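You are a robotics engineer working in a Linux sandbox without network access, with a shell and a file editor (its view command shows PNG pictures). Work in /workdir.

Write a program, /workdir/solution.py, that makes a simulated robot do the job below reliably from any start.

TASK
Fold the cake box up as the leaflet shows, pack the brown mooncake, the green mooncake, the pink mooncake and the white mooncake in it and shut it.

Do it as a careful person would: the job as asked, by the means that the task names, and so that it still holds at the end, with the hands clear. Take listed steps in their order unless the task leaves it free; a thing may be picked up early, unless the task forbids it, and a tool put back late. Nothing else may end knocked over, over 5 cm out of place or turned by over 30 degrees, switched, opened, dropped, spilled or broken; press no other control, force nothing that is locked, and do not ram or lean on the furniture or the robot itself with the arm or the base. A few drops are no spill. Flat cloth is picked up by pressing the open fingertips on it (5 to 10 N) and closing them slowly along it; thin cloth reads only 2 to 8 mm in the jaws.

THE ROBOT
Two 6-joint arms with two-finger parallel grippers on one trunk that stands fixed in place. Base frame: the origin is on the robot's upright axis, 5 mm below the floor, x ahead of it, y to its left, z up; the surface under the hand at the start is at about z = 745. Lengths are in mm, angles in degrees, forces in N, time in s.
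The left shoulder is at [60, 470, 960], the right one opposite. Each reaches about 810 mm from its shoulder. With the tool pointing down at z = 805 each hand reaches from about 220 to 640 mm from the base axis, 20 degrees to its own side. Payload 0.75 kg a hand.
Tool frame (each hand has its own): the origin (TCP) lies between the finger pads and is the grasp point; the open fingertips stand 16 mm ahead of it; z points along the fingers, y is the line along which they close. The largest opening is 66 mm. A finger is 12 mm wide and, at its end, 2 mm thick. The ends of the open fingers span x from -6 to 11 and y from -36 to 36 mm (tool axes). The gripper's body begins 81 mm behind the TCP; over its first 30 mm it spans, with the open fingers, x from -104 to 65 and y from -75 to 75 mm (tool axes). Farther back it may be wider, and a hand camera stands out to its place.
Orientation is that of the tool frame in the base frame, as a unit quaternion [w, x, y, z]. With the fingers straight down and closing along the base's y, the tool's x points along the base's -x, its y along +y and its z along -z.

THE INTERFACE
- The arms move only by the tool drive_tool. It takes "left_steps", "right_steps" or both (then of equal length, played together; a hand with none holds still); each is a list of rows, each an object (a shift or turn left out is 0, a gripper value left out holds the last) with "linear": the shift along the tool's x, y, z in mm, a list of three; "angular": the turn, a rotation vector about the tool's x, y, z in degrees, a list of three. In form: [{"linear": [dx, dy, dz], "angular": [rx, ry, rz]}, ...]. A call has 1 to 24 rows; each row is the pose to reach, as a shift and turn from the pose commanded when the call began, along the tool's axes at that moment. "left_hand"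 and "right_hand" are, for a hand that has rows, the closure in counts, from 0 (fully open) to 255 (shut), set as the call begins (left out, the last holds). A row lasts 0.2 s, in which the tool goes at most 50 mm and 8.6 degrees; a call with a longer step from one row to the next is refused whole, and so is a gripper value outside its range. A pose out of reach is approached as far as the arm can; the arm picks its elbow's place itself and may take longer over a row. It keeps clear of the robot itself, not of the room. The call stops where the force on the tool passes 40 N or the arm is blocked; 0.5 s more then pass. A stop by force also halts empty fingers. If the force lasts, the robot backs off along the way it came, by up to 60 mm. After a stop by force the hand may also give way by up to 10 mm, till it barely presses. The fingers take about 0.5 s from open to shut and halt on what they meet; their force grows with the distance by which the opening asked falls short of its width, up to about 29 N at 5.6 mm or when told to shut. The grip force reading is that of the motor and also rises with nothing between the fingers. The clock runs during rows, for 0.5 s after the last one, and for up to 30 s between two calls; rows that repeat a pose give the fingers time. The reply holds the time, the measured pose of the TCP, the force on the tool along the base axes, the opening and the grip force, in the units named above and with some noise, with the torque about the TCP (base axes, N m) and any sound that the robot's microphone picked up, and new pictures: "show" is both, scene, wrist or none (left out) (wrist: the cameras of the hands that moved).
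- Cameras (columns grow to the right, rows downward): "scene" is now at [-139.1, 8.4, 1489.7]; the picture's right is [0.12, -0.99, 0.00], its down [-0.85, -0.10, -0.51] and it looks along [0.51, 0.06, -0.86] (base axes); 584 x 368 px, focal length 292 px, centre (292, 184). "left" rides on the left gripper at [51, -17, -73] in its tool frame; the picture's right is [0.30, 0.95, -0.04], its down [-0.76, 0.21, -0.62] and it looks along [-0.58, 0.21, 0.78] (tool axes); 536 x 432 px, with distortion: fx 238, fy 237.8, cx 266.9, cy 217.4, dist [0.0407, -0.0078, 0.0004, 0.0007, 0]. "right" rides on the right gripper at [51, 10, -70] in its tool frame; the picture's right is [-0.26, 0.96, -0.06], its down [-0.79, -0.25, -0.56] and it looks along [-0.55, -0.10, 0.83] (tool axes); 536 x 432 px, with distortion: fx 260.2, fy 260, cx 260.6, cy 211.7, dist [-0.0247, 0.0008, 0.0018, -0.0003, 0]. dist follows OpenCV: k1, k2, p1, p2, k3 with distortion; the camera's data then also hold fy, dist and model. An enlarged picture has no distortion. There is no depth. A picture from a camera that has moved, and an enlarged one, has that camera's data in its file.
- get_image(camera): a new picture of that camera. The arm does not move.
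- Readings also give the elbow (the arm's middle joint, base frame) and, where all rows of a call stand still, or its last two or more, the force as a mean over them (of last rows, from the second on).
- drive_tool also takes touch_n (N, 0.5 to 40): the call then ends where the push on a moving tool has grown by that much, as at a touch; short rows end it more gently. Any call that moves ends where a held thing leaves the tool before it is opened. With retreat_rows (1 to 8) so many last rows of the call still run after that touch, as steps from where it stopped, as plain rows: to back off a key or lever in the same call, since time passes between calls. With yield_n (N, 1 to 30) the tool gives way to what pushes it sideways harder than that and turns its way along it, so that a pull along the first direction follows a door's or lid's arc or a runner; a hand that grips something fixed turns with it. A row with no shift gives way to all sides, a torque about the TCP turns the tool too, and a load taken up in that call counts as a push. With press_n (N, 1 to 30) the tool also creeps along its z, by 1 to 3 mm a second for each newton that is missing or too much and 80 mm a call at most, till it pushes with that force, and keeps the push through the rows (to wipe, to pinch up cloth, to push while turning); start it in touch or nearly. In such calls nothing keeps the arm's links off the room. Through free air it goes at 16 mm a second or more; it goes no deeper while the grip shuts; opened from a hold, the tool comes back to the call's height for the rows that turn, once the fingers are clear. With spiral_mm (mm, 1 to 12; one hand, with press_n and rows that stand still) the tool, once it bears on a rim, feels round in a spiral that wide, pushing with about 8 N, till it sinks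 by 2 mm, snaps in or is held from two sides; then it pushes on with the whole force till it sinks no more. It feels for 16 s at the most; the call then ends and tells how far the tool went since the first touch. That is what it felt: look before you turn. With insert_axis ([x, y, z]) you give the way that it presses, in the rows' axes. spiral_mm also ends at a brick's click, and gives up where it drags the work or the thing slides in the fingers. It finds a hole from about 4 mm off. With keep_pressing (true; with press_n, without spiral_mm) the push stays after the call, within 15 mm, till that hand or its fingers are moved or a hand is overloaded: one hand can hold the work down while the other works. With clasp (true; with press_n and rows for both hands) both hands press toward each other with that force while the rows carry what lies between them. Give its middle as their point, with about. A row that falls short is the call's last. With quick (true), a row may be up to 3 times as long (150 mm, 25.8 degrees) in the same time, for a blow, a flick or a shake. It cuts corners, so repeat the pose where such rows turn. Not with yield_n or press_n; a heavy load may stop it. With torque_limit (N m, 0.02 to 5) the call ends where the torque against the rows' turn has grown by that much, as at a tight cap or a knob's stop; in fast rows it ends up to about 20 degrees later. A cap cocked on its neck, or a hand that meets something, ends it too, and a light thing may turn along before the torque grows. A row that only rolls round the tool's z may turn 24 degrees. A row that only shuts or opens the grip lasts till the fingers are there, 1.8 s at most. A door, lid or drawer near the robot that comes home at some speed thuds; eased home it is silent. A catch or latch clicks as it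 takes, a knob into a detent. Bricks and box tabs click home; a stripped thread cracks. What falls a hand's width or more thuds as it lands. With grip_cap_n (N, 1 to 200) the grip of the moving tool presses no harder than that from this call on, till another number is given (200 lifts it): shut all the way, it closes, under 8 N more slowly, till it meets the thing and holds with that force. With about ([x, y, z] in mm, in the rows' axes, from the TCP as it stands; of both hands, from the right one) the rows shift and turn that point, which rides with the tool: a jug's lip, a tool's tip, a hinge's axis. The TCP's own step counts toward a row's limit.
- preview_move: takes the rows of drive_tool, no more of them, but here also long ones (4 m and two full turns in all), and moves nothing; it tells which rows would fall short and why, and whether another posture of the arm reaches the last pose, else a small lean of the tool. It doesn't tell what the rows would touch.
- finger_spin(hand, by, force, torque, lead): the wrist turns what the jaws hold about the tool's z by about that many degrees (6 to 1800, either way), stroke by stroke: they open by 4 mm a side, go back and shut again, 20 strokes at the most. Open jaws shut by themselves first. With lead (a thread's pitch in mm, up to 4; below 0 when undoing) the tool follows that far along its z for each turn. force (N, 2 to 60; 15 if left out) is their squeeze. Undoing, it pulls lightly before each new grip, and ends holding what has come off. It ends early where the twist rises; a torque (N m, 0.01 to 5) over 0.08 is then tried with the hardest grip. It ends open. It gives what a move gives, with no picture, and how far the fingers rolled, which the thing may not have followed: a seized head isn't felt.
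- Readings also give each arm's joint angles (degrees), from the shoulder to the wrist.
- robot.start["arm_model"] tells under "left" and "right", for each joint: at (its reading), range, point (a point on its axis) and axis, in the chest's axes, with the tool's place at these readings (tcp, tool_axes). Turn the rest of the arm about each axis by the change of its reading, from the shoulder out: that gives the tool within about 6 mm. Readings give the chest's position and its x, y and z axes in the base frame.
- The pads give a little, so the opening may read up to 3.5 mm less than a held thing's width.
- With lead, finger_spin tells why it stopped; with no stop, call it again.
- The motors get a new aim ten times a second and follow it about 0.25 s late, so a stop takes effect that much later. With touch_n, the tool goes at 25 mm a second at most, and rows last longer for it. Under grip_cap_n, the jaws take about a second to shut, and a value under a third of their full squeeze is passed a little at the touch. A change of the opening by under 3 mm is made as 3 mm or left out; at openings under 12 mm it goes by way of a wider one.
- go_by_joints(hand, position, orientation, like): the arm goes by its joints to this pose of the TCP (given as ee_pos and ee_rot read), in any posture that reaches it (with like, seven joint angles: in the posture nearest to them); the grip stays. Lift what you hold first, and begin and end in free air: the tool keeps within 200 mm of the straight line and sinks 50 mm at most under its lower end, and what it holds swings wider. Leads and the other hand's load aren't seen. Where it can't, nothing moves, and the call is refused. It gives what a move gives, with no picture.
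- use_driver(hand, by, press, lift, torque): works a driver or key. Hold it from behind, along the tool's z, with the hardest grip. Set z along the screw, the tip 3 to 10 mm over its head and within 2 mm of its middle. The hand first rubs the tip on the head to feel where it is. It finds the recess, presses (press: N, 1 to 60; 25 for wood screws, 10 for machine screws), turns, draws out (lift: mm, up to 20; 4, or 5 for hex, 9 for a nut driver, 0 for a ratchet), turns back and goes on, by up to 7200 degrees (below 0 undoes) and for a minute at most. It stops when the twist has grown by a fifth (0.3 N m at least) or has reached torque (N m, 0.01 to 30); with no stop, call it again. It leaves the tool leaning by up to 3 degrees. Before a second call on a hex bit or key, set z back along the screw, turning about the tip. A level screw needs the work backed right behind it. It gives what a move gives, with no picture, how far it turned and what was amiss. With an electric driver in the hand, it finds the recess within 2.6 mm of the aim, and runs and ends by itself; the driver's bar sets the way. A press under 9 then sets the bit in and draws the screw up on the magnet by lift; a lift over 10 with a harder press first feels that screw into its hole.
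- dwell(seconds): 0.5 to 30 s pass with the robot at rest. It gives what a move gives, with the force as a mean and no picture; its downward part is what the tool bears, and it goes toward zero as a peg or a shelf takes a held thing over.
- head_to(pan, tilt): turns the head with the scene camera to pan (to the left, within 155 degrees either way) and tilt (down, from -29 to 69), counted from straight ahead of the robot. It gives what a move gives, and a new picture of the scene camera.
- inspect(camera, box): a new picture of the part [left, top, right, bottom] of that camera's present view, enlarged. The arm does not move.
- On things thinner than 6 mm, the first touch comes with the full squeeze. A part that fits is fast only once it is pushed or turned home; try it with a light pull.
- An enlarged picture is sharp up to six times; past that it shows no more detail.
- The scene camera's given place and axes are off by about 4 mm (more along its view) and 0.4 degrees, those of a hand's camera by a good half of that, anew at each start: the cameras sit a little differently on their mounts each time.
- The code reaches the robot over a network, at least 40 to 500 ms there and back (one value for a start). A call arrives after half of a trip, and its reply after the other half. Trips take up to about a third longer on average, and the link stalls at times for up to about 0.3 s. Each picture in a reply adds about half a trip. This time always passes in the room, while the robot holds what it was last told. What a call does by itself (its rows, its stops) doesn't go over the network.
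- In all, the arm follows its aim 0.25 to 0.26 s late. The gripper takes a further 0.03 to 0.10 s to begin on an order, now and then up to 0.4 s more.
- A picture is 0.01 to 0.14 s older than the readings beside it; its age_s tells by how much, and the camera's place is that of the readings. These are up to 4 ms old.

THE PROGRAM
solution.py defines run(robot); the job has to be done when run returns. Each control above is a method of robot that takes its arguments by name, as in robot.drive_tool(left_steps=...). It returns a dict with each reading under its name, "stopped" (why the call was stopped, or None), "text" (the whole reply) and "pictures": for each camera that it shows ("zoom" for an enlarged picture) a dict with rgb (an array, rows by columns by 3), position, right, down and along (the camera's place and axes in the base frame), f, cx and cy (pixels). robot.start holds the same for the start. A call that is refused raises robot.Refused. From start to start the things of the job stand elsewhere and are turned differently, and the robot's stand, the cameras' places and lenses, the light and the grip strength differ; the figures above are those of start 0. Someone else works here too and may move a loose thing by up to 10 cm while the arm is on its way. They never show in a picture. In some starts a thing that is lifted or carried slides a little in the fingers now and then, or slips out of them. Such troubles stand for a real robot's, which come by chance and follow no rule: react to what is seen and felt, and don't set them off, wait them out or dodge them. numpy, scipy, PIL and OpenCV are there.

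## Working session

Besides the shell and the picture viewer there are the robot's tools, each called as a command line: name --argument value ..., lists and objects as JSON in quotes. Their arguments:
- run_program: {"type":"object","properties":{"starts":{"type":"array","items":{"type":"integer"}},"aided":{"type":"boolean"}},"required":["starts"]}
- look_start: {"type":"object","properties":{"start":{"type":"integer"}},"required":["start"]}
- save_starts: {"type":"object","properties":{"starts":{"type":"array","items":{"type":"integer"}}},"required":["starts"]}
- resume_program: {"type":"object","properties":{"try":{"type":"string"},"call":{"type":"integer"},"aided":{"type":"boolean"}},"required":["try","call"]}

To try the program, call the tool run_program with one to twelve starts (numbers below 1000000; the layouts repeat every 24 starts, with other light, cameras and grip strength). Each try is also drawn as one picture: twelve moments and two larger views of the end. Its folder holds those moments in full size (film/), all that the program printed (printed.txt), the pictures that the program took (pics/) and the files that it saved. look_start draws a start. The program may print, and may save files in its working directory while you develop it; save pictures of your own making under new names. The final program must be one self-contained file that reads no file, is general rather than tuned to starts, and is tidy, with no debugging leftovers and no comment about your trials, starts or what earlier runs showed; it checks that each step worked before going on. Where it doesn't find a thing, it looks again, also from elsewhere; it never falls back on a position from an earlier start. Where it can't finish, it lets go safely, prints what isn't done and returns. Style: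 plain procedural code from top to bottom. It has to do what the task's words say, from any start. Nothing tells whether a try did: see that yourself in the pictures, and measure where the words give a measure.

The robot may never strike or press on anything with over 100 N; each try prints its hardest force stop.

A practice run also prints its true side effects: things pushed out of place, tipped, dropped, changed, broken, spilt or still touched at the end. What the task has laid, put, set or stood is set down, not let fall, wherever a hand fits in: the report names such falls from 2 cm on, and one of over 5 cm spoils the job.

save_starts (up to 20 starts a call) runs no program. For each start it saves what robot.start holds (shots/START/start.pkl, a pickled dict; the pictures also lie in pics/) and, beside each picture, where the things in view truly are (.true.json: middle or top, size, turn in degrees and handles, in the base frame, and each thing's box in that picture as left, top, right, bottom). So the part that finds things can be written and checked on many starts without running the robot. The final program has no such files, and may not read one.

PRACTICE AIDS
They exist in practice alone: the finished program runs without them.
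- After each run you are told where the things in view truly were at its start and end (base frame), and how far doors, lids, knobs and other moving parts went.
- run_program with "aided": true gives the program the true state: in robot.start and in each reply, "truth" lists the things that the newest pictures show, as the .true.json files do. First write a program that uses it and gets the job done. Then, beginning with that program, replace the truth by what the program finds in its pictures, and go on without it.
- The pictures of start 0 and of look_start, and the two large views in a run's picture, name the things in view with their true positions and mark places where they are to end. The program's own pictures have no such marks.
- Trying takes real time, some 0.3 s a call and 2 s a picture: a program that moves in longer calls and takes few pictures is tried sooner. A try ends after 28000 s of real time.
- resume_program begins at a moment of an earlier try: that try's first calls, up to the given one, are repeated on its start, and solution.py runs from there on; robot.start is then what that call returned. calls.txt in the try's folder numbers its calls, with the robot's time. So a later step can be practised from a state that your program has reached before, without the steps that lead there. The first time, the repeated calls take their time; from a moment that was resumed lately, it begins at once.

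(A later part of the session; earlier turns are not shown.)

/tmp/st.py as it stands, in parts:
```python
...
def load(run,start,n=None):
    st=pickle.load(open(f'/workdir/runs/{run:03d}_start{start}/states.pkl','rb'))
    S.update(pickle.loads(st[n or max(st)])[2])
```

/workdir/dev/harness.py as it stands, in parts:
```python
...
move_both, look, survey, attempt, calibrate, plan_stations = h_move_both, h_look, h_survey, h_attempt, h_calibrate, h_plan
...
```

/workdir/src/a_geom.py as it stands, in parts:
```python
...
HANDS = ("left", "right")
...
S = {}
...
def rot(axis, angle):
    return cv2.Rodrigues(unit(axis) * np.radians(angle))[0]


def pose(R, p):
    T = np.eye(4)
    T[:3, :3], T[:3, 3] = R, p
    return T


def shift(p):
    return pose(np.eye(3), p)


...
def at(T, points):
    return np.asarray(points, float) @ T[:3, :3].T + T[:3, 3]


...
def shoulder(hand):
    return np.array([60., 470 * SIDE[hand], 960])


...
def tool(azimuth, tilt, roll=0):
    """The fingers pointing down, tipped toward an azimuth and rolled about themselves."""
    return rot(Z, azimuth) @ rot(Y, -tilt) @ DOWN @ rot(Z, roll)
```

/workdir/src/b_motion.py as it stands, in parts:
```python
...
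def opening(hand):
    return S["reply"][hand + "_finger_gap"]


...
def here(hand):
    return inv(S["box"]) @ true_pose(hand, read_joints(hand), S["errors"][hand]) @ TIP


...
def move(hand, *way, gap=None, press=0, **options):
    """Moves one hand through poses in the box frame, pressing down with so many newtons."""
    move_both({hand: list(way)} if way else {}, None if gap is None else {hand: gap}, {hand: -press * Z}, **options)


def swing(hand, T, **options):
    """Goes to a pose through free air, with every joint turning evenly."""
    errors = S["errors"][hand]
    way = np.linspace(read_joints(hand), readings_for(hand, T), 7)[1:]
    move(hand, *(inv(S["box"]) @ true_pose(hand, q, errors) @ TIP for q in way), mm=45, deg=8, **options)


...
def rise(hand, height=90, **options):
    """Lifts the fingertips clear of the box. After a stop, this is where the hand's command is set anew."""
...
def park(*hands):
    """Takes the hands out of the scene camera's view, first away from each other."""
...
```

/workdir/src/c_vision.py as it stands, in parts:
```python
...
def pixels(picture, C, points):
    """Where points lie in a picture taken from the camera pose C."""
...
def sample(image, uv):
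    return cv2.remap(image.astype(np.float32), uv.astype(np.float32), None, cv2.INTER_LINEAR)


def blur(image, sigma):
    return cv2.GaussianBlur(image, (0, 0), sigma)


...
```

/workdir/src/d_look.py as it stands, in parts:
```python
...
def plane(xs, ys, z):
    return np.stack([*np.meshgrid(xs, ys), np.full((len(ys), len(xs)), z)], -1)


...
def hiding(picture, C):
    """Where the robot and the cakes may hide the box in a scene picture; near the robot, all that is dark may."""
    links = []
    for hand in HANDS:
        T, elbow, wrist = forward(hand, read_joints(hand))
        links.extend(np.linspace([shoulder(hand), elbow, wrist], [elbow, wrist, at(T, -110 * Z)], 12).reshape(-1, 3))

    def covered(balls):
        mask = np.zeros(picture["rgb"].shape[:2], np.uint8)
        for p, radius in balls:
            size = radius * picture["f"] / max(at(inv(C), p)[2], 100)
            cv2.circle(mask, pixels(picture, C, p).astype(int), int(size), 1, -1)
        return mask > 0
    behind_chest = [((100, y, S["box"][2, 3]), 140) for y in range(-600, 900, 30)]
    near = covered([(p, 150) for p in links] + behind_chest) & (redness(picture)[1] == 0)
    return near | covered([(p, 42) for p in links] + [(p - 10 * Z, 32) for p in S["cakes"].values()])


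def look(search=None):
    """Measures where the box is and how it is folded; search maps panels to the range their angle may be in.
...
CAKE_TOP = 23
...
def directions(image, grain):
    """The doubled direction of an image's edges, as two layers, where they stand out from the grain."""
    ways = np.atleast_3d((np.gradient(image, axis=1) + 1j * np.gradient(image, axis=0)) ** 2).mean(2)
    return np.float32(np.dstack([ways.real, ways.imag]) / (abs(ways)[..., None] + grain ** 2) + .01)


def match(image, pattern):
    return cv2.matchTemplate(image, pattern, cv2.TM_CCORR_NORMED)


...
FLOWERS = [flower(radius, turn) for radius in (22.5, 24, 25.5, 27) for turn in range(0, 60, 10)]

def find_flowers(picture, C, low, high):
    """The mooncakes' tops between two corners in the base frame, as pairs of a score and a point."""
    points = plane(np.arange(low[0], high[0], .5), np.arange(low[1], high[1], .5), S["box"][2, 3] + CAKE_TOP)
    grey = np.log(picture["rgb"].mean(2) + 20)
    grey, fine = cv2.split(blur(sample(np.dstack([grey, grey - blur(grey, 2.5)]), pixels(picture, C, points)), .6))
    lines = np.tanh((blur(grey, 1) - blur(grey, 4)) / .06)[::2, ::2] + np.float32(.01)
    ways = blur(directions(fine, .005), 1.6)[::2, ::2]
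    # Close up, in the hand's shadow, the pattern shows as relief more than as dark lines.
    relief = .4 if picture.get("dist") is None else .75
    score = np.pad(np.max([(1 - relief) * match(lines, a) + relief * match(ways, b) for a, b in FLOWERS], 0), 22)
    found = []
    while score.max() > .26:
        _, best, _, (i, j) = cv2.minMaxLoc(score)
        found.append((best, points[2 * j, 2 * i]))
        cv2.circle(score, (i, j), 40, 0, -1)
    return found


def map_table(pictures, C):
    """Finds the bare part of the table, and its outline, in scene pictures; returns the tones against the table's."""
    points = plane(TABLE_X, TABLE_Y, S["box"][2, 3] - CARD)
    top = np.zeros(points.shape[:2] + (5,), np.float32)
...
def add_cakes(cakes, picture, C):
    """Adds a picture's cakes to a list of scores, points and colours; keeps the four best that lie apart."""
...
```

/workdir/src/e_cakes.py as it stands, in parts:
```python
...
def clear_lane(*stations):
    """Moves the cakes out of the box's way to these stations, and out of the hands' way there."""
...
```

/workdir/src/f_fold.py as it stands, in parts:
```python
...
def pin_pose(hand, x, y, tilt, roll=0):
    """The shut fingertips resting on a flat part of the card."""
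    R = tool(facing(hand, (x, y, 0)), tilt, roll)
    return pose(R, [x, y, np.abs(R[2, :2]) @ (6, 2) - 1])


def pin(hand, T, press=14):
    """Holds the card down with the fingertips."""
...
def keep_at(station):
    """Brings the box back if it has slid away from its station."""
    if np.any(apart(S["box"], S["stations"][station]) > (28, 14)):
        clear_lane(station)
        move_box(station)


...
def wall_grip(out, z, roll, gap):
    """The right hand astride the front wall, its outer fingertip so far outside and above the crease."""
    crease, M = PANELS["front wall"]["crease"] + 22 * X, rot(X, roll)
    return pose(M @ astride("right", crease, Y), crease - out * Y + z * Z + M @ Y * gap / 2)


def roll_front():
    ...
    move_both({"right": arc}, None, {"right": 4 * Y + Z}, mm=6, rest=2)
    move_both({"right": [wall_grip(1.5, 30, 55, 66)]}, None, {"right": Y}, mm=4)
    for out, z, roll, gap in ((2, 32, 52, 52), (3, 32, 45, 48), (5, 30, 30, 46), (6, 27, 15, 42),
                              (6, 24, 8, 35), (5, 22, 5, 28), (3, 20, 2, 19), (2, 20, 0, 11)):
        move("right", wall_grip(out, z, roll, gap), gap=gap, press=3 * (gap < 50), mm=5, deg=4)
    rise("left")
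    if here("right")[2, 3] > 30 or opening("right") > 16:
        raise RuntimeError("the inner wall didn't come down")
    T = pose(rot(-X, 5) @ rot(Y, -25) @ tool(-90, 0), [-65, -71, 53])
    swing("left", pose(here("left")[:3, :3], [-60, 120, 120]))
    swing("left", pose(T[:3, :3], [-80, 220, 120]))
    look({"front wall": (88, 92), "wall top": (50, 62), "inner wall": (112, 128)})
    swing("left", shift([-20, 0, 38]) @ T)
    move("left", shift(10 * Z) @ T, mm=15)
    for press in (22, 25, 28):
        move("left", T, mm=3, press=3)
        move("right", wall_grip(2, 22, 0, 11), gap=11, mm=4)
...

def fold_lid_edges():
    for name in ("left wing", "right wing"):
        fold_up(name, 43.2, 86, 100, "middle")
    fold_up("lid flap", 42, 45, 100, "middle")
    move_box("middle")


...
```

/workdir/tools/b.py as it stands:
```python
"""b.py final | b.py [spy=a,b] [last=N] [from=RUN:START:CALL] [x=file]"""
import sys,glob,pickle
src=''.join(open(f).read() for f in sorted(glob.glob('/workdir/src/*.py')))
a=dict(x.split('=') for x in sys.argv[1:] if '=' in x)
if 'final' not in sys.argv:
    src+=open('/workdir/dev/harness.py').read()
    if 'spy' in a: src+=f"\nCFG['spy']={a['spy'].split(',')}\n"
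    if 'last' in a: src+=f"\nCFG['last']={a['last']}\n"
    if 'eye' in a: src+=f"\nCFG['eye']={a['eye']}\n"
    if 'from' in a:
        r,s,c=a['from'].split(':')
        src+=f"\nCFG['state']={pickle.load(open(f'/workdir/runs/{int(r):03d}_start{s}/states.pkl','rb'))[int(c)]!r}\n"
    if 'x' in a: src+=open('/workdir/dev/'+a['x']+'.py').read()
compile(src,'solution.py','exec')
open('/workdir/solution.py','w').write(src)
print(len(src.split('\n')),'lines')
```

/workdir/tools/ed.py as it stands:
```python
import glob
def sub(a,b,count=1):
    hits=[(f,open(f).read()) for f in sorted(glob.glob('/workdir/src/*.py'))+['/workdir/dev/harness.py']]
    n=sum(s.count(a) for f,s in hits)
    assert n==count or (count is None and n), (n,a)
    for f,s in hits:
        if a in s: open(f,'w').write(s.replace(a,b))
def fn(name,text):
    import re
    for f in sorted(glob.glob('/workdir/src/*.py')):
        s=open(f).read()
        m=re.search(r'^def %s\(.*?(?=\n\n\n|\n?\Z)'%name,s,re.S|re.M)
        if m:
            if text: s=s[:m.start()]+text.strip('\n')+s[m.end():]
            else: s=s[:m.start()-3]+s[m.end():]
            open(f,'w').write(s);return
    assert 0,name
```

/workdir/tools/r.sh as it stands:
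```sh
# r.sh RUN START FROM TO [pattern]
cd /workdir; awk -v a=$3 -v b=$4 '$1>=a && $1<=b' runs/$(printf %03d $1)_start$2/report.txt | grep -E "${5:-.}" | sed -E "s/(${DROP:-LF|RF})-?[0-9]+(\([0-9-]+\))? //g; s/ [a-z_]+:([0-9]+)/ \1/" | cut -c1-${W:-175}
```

View /tmp/a.png

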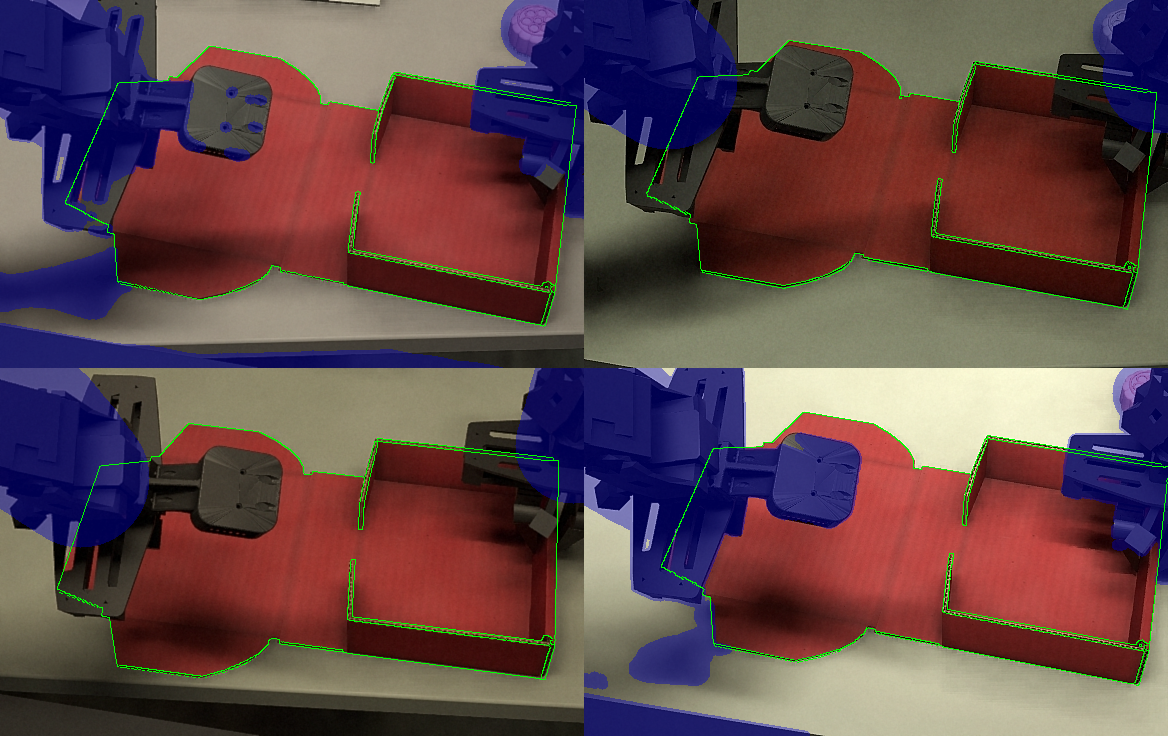

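```bash
cd /workdir && cat > /tmp/e1.py <<'E'
import sys;sys.path.insert(0,'tools')
from ed import *
sub('''        links.extend(np.linspace([shoulder(hand), elbow, wrist], [elbow, wrist, at(T, -110 * Z)], 12).reshape(-1, 3))
''','''        links.extend(np.linspace([shoulder(hand), elbow, wrist], [elbow, wrist, at(T, -110 * Z)], 12).reshape(-1, 3))
        links.extend([*at(T, [(0, -40, -96), (0, 40, -96)]), at(T @ S["mount"][hand], -12 * Z)])
''')
fn('find_flowers','''
def flower_scores(picture, C, greys, corner, size):
    """How much a mooncake's top seems to lie at each millimetre of a square that begins at a corner."""
    steps = np.arange(-22, size + 22, .5)
    points = plane(corner[0] + steps, corner[1] + steps, S["box"][2, 3] + CAKE_TOP)
    grey, fine = cv2.split(blur(sample(greys, pixels(picture, C, points)), .6))
    lines = np.tanh((blur(grey, 1) - blur(grey, 4)) / .06)[::2, ::2] + np.float32(.01)
    ways = blur(directions(fine, .005), 1.6)[::2, ::2]
    # Close up, in the hand's shadow, the pattern shows as relief more than as dark lines.
    relief = .4 if picture.get("dist") is None else .75
    return np.max([(1 - relief) * match(lines, a) + relief * match(ways, b) for a, b in FLOWERS], 0)
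''' if 0 else '''
def find_flowers(picture, C, low, high):
    """The mooncakes' tops between two corners in the base frame, as pairs of a score and a point."""
    z = S["box"][2, 3] + CAKE_TOP
    uv = pixels(picture, C, plane(np.arange(low[0], high[0], 2) + .75, np.arange(low[1], high[1], 2) + .75, z))
    uv = cv2.resize(np.float32(uv), None, fx=4, fy=4)
    grey = np.log(picture["rgb"].mean(2) + 20)
    ways = blur(directions(blur(sample(grey - blur(grey, 2.5), uv), .6), .005), 1.6)[::2, ::2].copy()
    grey = blur(sample(grey, uv), .6)
    lines = np.tanh((blur(grey, 1) - blur(grey, 4))[::2, ::2] / .06) + np.float32(.01)
    # Close up, in the hand's shadow, the pattern shows as relief more than as dark lines.
    relief = .4 if picture.get("dist") is None else .75
    score, found = 0, []
    for dark, edges in FLOWERS:
        score = np.maximum(score, (1 - relief) * match(lines, dark) + relief * match(ways, edges))
    while score.max() > .26:
        _, best, _, (i, j) = cv2.minMaxLoc(score)
        found.append((best, np.array([low[0] + i + 22, low[1] + j + 22, z])))
        cv2.circle(score, (i, j), 40, 0, -1)
    return found
''')
E
cp -r src /tmp/src_old; python3 /tmp/e1.py
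cat > /tmp/m1.py <<'E'
import pickle,glob,sys,resource,time
for f in sorted(glob.glob(sys.argv[1]+'/*.py')): exec(open(f).read())
np.set_printoptions(suppress=True,precision=1,linewidth=200)
mem=lambda: resource.getrusage(resource.RUSAGE_SELF).ru_maxrss//1024
print('base',mem(),np.__version__)
st=pickle.load(open('/workdir/runs/058_start3/states.pkl','rb'));S.update(pickle.loads(st[660])[2])
D=pickle.load(open('runs/060_start3/tumble.pkl','rb'))[:1]
print('loaded',mem())
for d in D:
    S['box']=d['box'];C=d['C'];t=time.time()
    tone=map_table(d['wide'],C);print('map',mem(),time.time()-t)
    cakes=[]
    for p in d['wide']: cakes=add_cakes(cakes,p,C)
    print('flowers',mem(),time.time()-t,[(round(c[0],3),c[1]) for c in cakes])
E
python3 /tmp/m1.py /tmp/src_old; python3 /tmp/m1.py src
```

```text
base 94 2.3.5
loaded 120
map 138 0.09311556816101074
flowers 414 2.617473840713501 [(0.534, array([ 500. , -344. ,  771.1]))]
base 95 2.3.5
loaded 121
map 138 0.08517909049987793
flowers 234 2.154325246810913 [(0.534, array([ 500. , -344. ,  771.1]))]
```

```bash
cd /workdir && cat > /tmp/e2.py <<'E'
import sys;sys.path.insert(0,'tools')
from ed import *
s=open('src/f_fold.py').read()
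a=s.index('    T = pose(rot(-X, 5) @ rot(Y, -25) @ tool(-90, 0), [-65, -71, 53])')
b=s.index('def fold_lid_edges')
s=s[:a].rstrip('\n')+'''


def press_tabs():
    """Presses on the roll with the left hand while the right one squeezes it square, till the tabs click."""
    R = rot(-X, 5) @ rot(Y, -25) @ tool(-90, 0)
    swing("left", pose(here("left")[:3, :3], [-60, 120, 120]))
    swing("left", pose(R, [-80, 220, 120]))
    S["angles"].update({"left side": 88, "right side": 88, "left front ear": 90, "right front ear": 90,
                        "front wall": 91, "wall top": 55, "inner wall": 120})
    look()
    swing("left", pose(R, [-85, -72, 91]))
    for y, press in ((-72, 22), (-73.5, 25), (-71, 28)):
        rise("left", 75)
        move("left", pose(R, [-65, y, 63]), mm=15)
        T = pose(R, [-65, y + .7 * (y - here("left")[1, 3]), 53])
        move("left", shift(8 * Z) @ T, T, mm=3, press=3)
        move("right", wall_grip(2, 22, 0, 11), gap=11, mm=4)
        move("right", gap=0, grip_cap_n=7, rest=3)
        move("left", T, press=14)
        if here("left")[2, 3] > 46:
            move("left", T, press=press, rest=3)
            move("right", shift(-6 * Z) @ here("right"), mm=2, press=12, rest=5)
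            move("right", here("right"))
        move("right", gap=18, rest=5)
        move("right", wall_grip(5, 24, 0, 18), mm=6)
        if S["clicks"]:
            break
        move("right", wall_grip(2, 22, 0, 11), gap=11, mm=4)
    rise("left", 68, mm=15)
    move("left", pose(R, [-80, -30, 78]), pose(R, [-80, 80, 113]))


def leave_roll():
    """Takes the right hand off a roll that has not caught, while the left keeps the box from coming along."""
    park("left")
    pin("left", pin_pose("left", 20, 110, 10))
    for gap in (20, 35, 50, 66):
        move("right", gap=max(gap, opening("right")), grip_cap_n=200, rest=1)
    rise("right", 110, mm=10)


def fold_front():
    """Raises the front wall and rolls its top over till both tabs click."""
    clear_lane("middle")
    S["clicks"] = 0
    for _ in range(7):
        keep_at("middle")
        if S["angles"]["wall top"] + S["angles"]["inner wall"] < 45:
            attempt(["right"], lift_panel, "right", "wall top", 56)
            park("right")
            look({"wall top": (0, 32), "inner wall": (0, 64)})
            continue
        if attempt(["left"], roll_front):
            attempt(["left"], press_tabs)
        if S["clicks"]:
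            S["angles"].update({"left side": 89.4, "right side": 89.4, "front wall": 89.5, "wall top": 84, "inner wall": 95})
            move("right", gap=30, rest=1)
            park(*HANDS)
            look()
            return
        attempt(HANDS, leave_roll)
        park("right", "left")
        look({"front wall": (0, 92), "wall top": (16, 60), "inner wall": (36, 120), "left side": (76, 92),
              "right side": (76, 92)})
    raise RuntimeError("the tabs didn't click")


'''+s[b:]
open('src/f_fold.py','w').write(s)
E
python3 /tmp/e2.py
cat > dev/x_nolatch.py <<'E'

_pt = press_tabs
_cnt = [0]
def press_tabs():
    _cnt[0] += 1
    if _cnt[0] == 1:
        raise RuntimeError('forced')
    _pt()
E
python3 tools/b.py from=65:14:387 last=3 x=x_nolatch spy=leave_roll
```

```text
1831 lines
```

resume_program --try "065_start14" --call 387 --aided true

```text
start 14: the program ran to its end; ended at 981 s after 131 calls; force stops 0; side effects: none; picture: runs/066_start14/film.png
truly, at the start (base frame, mm): cake box middle [425.0, 167.0, 751.0], turned 21.0 degrees; brown mooncake middle [301.0, -47.0, 762.0], turned -23.0 degrees; cake box inside top [425.0, 169.0, 752.0], turned 21.0 degrees; green mooncake middle [405.0, -322.0, 762.0], turned 106.0 degrees; pink mooncake middle [591.0, -75.0, 762.0], turned -75.0 degrees; white mooncake middle [378.0, -120.0, 762.0], turned 135.0 degrees; cake box left side middle [321.0, 126.0, 751.0], turned to -0.0 degrees (shut 90.0, open 0.0); cake box left back ear middle [284.0, 221.0, 751.0], turned to 0.0 degrees (shut 90.0, open 0.0); cake box back wall middle [388.0, 262.0, 751.0], turned to -0.0 degrees (shut 90.0, open 0.0); cake box left front ear middle [358.0, 31.0, 751.0], turned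 to -0.0 degrees (shut 90.0, open 0.0); cake box front wall middle [462.0, 72.0, 751.0], turned to -0.0 degrees (shut 90.0, open 0.0); cake box left lid wing middle [257.0, 319.0, 751.0], turned to 0.0 degrees (shut 90.0, open 0.0); cake box wall top middle [473.0, 45.0, 751.0], turned to -0.0 degrees (shut 90.0, open 0.0); cake box lid middle [353.0, 353.0, 751.0], turned to 0.0 degrees (shut 90.0, open 0.0); cake box inner wall middle [483.0, 18.0, 751.0], turned to -0.0 degrees (shut 90.0, open 0.0); cake box right side middle [530.0, 208.0, 751.0], turned to -0.0 degrees (shut 90.0, open 0.0)
truly, at the end (base frame, mm): cake box middle [385.0, -8.0, 751.0], turned -1.0 degrees; brown mooncake middle [550.0, -267.0, 762.0], turned -21.0 degrees; cake box inside top [385.0, -7.0, 752.0], turned -1.0 degrees; green mooncake middle [311.0, -407.0, 762.0], turned 67.0 degrees; pink mooncake middle [591.0, -75.0, 762.0], turned -75.0 degrees; white mooncake middle [522.0, -352.0, 762.0], turned 102.0 degrees; cake box lid flap middle [392.0, 283.0, 751.0], turned to 0.0 degrees (shut 90.0, open 0.0); cake box left lid wing middle [288.0, 197.0, 751.0], turned to 0.4 degrees (shut 90.0, open 0.0); cake box lid middle [390.0, 191.0, 751.0], turned to 0.0 degrees (shut 90.0, open 0.0)
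truly, parts that move: cake box left side turns from 90 (shut) to 0 (open) degrees: -0 at the start, -0 to 147.9 on the way, 88.9 at the end; cake box left back ear turns from 90 (shut) to 0 (open) degrees: 0 at the start, -32.4 to 148.5 on the way, 82.8 at the end; cake box back wall turns from 90 (shut) to 0 (open) degrees: -0 at the start, -2 to 0.9 on the way, -0 at the end; cake box left front ear turns from 90 (shut) to 0 (open) degrees: -0 at the start, -32.5 to 147.5 on the way, 89.6 at the end; cake box front wall turns from 90 (shut) to 0 (open) degrees: -0 at the start, -3 to 91.1 on the way, 89.5 at the end; cake box left lid wing turns from 90 (shut) to 0 (open) degrees: 0 at the start, 0 to 0.4 on the way, 0.4 at the end; cake box wall top turns from 90 (shut) to 0 (open) degrees: -0 at the start, -0.1 to 81.5 on the way, 81.5 at the end; cake box lid turns from 90 (shut) to 0 (open) degrees: 0 at the start, 0 to 1.5 on the way, 0 at the end
done
```

```bash
cd /workdir && DROP='LB|RB' W=190 sh tools/r.sh 66 14 453 530 | grep -v "left the tool"
```

```text
453 . 1180 | l 20.5,109.6,6.8 e 0.5,-0.4,0.8 g0/6 F -2,2,5 | LS88 RS88 LF90 RF90 FW90 WT55 IW120 box -7,-3,-2 y-0 t0
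455 . 1181 | l 19.3,111.2,1.2 e -0.7,1.2,1.2 g0/7 F -2,2,7 | RS88 LF90 RF90 FW90 WT55 IW120 box -7,-3,-2 y-0 t0
457 . 1182 | l 19.5,111.0,1.1 e -0.5,1.0,1.1 g0/7 F -2,2,17 | RS88 LF90 RF90 FW90 WT56 IW120 box -7,-3,-2 y-0 t0
459 . 1440 | r 18.8,-72.8,13.8 e -3.2,0.3,-4.7 g20/1 F -1,0,-0 | RS88 LF90 RF90 FW90 WT51 IW117 box -7,-3,-2 y-0 t0
461 . 1440 | r 18.4,-72.7,13.8 e -3.6,0.4,-4.7 g35/1 F -1,0,-0 | RS88 LF90 RF90 FW89 WT47 IW111 box -7,-3,-2 y-0 t0
463 . 1440 | r 18.0,-72.5,14.0 e -4.0,0.6,-4.5 g50/1 F -1,0,0 | RS88 LF89 RF89 FW88 WT44 IW106 box -7,-3,-2 y-0 t0
465 . 1440 | r 17.3,-72.5,13.8 e -4.7,0.6,-4.7 g66/0 F -1,1,0 | RS88 LF89 RF89 FW84 WT37 IW92 box -7,-3,-2 y-0 t0
467 . 1441 | r 18.0,-74.6,107.1 e 0.7,-2.1,-2.9 g66/0 F 0,0,-4 | RS88 LF85 RF84 FW52 WT31 IW71 box -7,-3,-2 y-0 t0
474 L 1465 t896 at 387,-4,-1 m0.01 LS87 RS84 LF83 RF83 FW50 WT51 IW52(70) | box -6,-1,-2 y-1 t0
476 . 1180 | l -14.3,25.9,5.7 e 0.7,0.9,-0.7 g0/6 F -1,1,2
477 . 1181 | l -14.9,27.1,1.2 e 0.1,2.1,0.8 g0/6 F -1,2,4
478 . 1182 | l -15.0,27.2,0.9 e 0.0,2.2,0.5 g0/6 F -1,2,16
480 . 1391 | r 22.1,-156.0,30.6 e 0.1,-0.6,-1.2 g66/0 F -3,-3,-1
481 . 1392 | r 21.7,-106.1,28.8 e -0.3,1.3,4.1 g66/0 F -1,-1,-0
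482 . 1395 | r 20.7,-57.2,69.7 e -1.3,2.0,7.2 g66/0 F -1,-5,-3
483 . 1396 | r 19.3,-58.5,54.2 e -2.7,0.7,-1.4 g66/0 F -2,-2,-2
484 . 1399 | r 23.7,-65.8,48.5 e 1.7,-3.2,-2.5 g52/0 F -0,-1,0
485 . 1399 | r 21.7,-68.3,35.7 e -0.3,-5.7,-11.8 g49/2 F 1,0,3
486 . 1399 | r 18.3,-65.9,31.6 e -3.7,-4.2,-8.4 g46/0 F 0,-0,4
487 . 1399 | r 19.2,-61.7,31.4 e -2.8,0.6,0.4 g42/0 F 1,1,5
488 . 1399 | r 19.6,-61.6,28.2 e -2.4,3.7,3.3 g36/6 F 1,1,4
490 . 1399 | r 17.4,-69.9,15.8 e -4.6,-2.3,-6.0 g29/1 F -0,1,-0
491 . 1399 | r 16.3,-71.5,12.4 e -5.7,-1.4,-6.5 g20/1 F -0,-0,0
492 . 1399 | r 15.7,-71.3,11.9 e -6.3,1.8,-6.6 g11/4 F -0,1,1
498 L 1412 t945 at 390,-8,-1 m0.00 LS88 RS88 LF90 RF90 FW91 WT55 IW120 | box -6,-2,-2 y-1 t0
500 . 1416 | l -62.4,-76.1,65.2 e 2.6,-4.1,2.2 g0/6 F 1,-2,2
501 . 1418 | l -62.6,-72.0,55.1 e 2.4,-2.9,2.1 g0/7 F 0,-0,6
502 . 1419 | r 19.7,-73.2,16.2 e -2.3,-0.1,-4.3 g12/3 F -0,0,-2
503 . 1420 | r 20.5,-73.3,17.4 e -1.5,-0.2,-3.1 g9/6 F -0,0,-2
504 . 1421 | l -61.3,-72.6,55.3 e 3.7,-3.4,2.3 g0/6 F 0,-1,21
505 . 1423 | l -61.1,-71.3,53.9 e 3.9,-2.1,0.9 g0/6 F 0,-0,29 R 0,5,22
506 !! 1424  heard: click, click
506 . 1424 | r 19.7,-73.4,5.4 e -0.9,-0.7,-6.3 g9/6 F 1,1,6
507 . 1425 | r 19.6,-73.3,4.7 e -0.1,0.1,-0.7 g9/6 F 0,0,-0
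508 . 1426 | r 19.2,-75.0,3.3 e -0.5,-1.6,-2.1 g18/0 F 0,0,-1
509 . 1427 | r 22.3,-72.8,23.2 e 0.3,-0.2,0.7 g18/0 F -0,0,-0
510 . 1431 | l -59.8,-75.4,71.5 e 0.7,-5.3,3.5 g0/6 F 1,-2,1
512 . 1459 | r 22.6,-72.2,24.4 e 0.6,0.4,1.9 g30/0 F -0,-0,0
518 L 1461 t981 at 391,-6,-1 m0.00 LS89 RS89 LF90 RF90 FW90 WT84 IW95(98) | box -6,-2,-2 y0 t0
518 == step 4 t981 real 1332
```

```bash
cd /workdir && python3 tools/b.py && free -m
```

```text
1817 lines
               total        used        free      shared  buff/cache   available
Mem:            3984         330        3690          13         175        3654
Swap:              0           0           0
```

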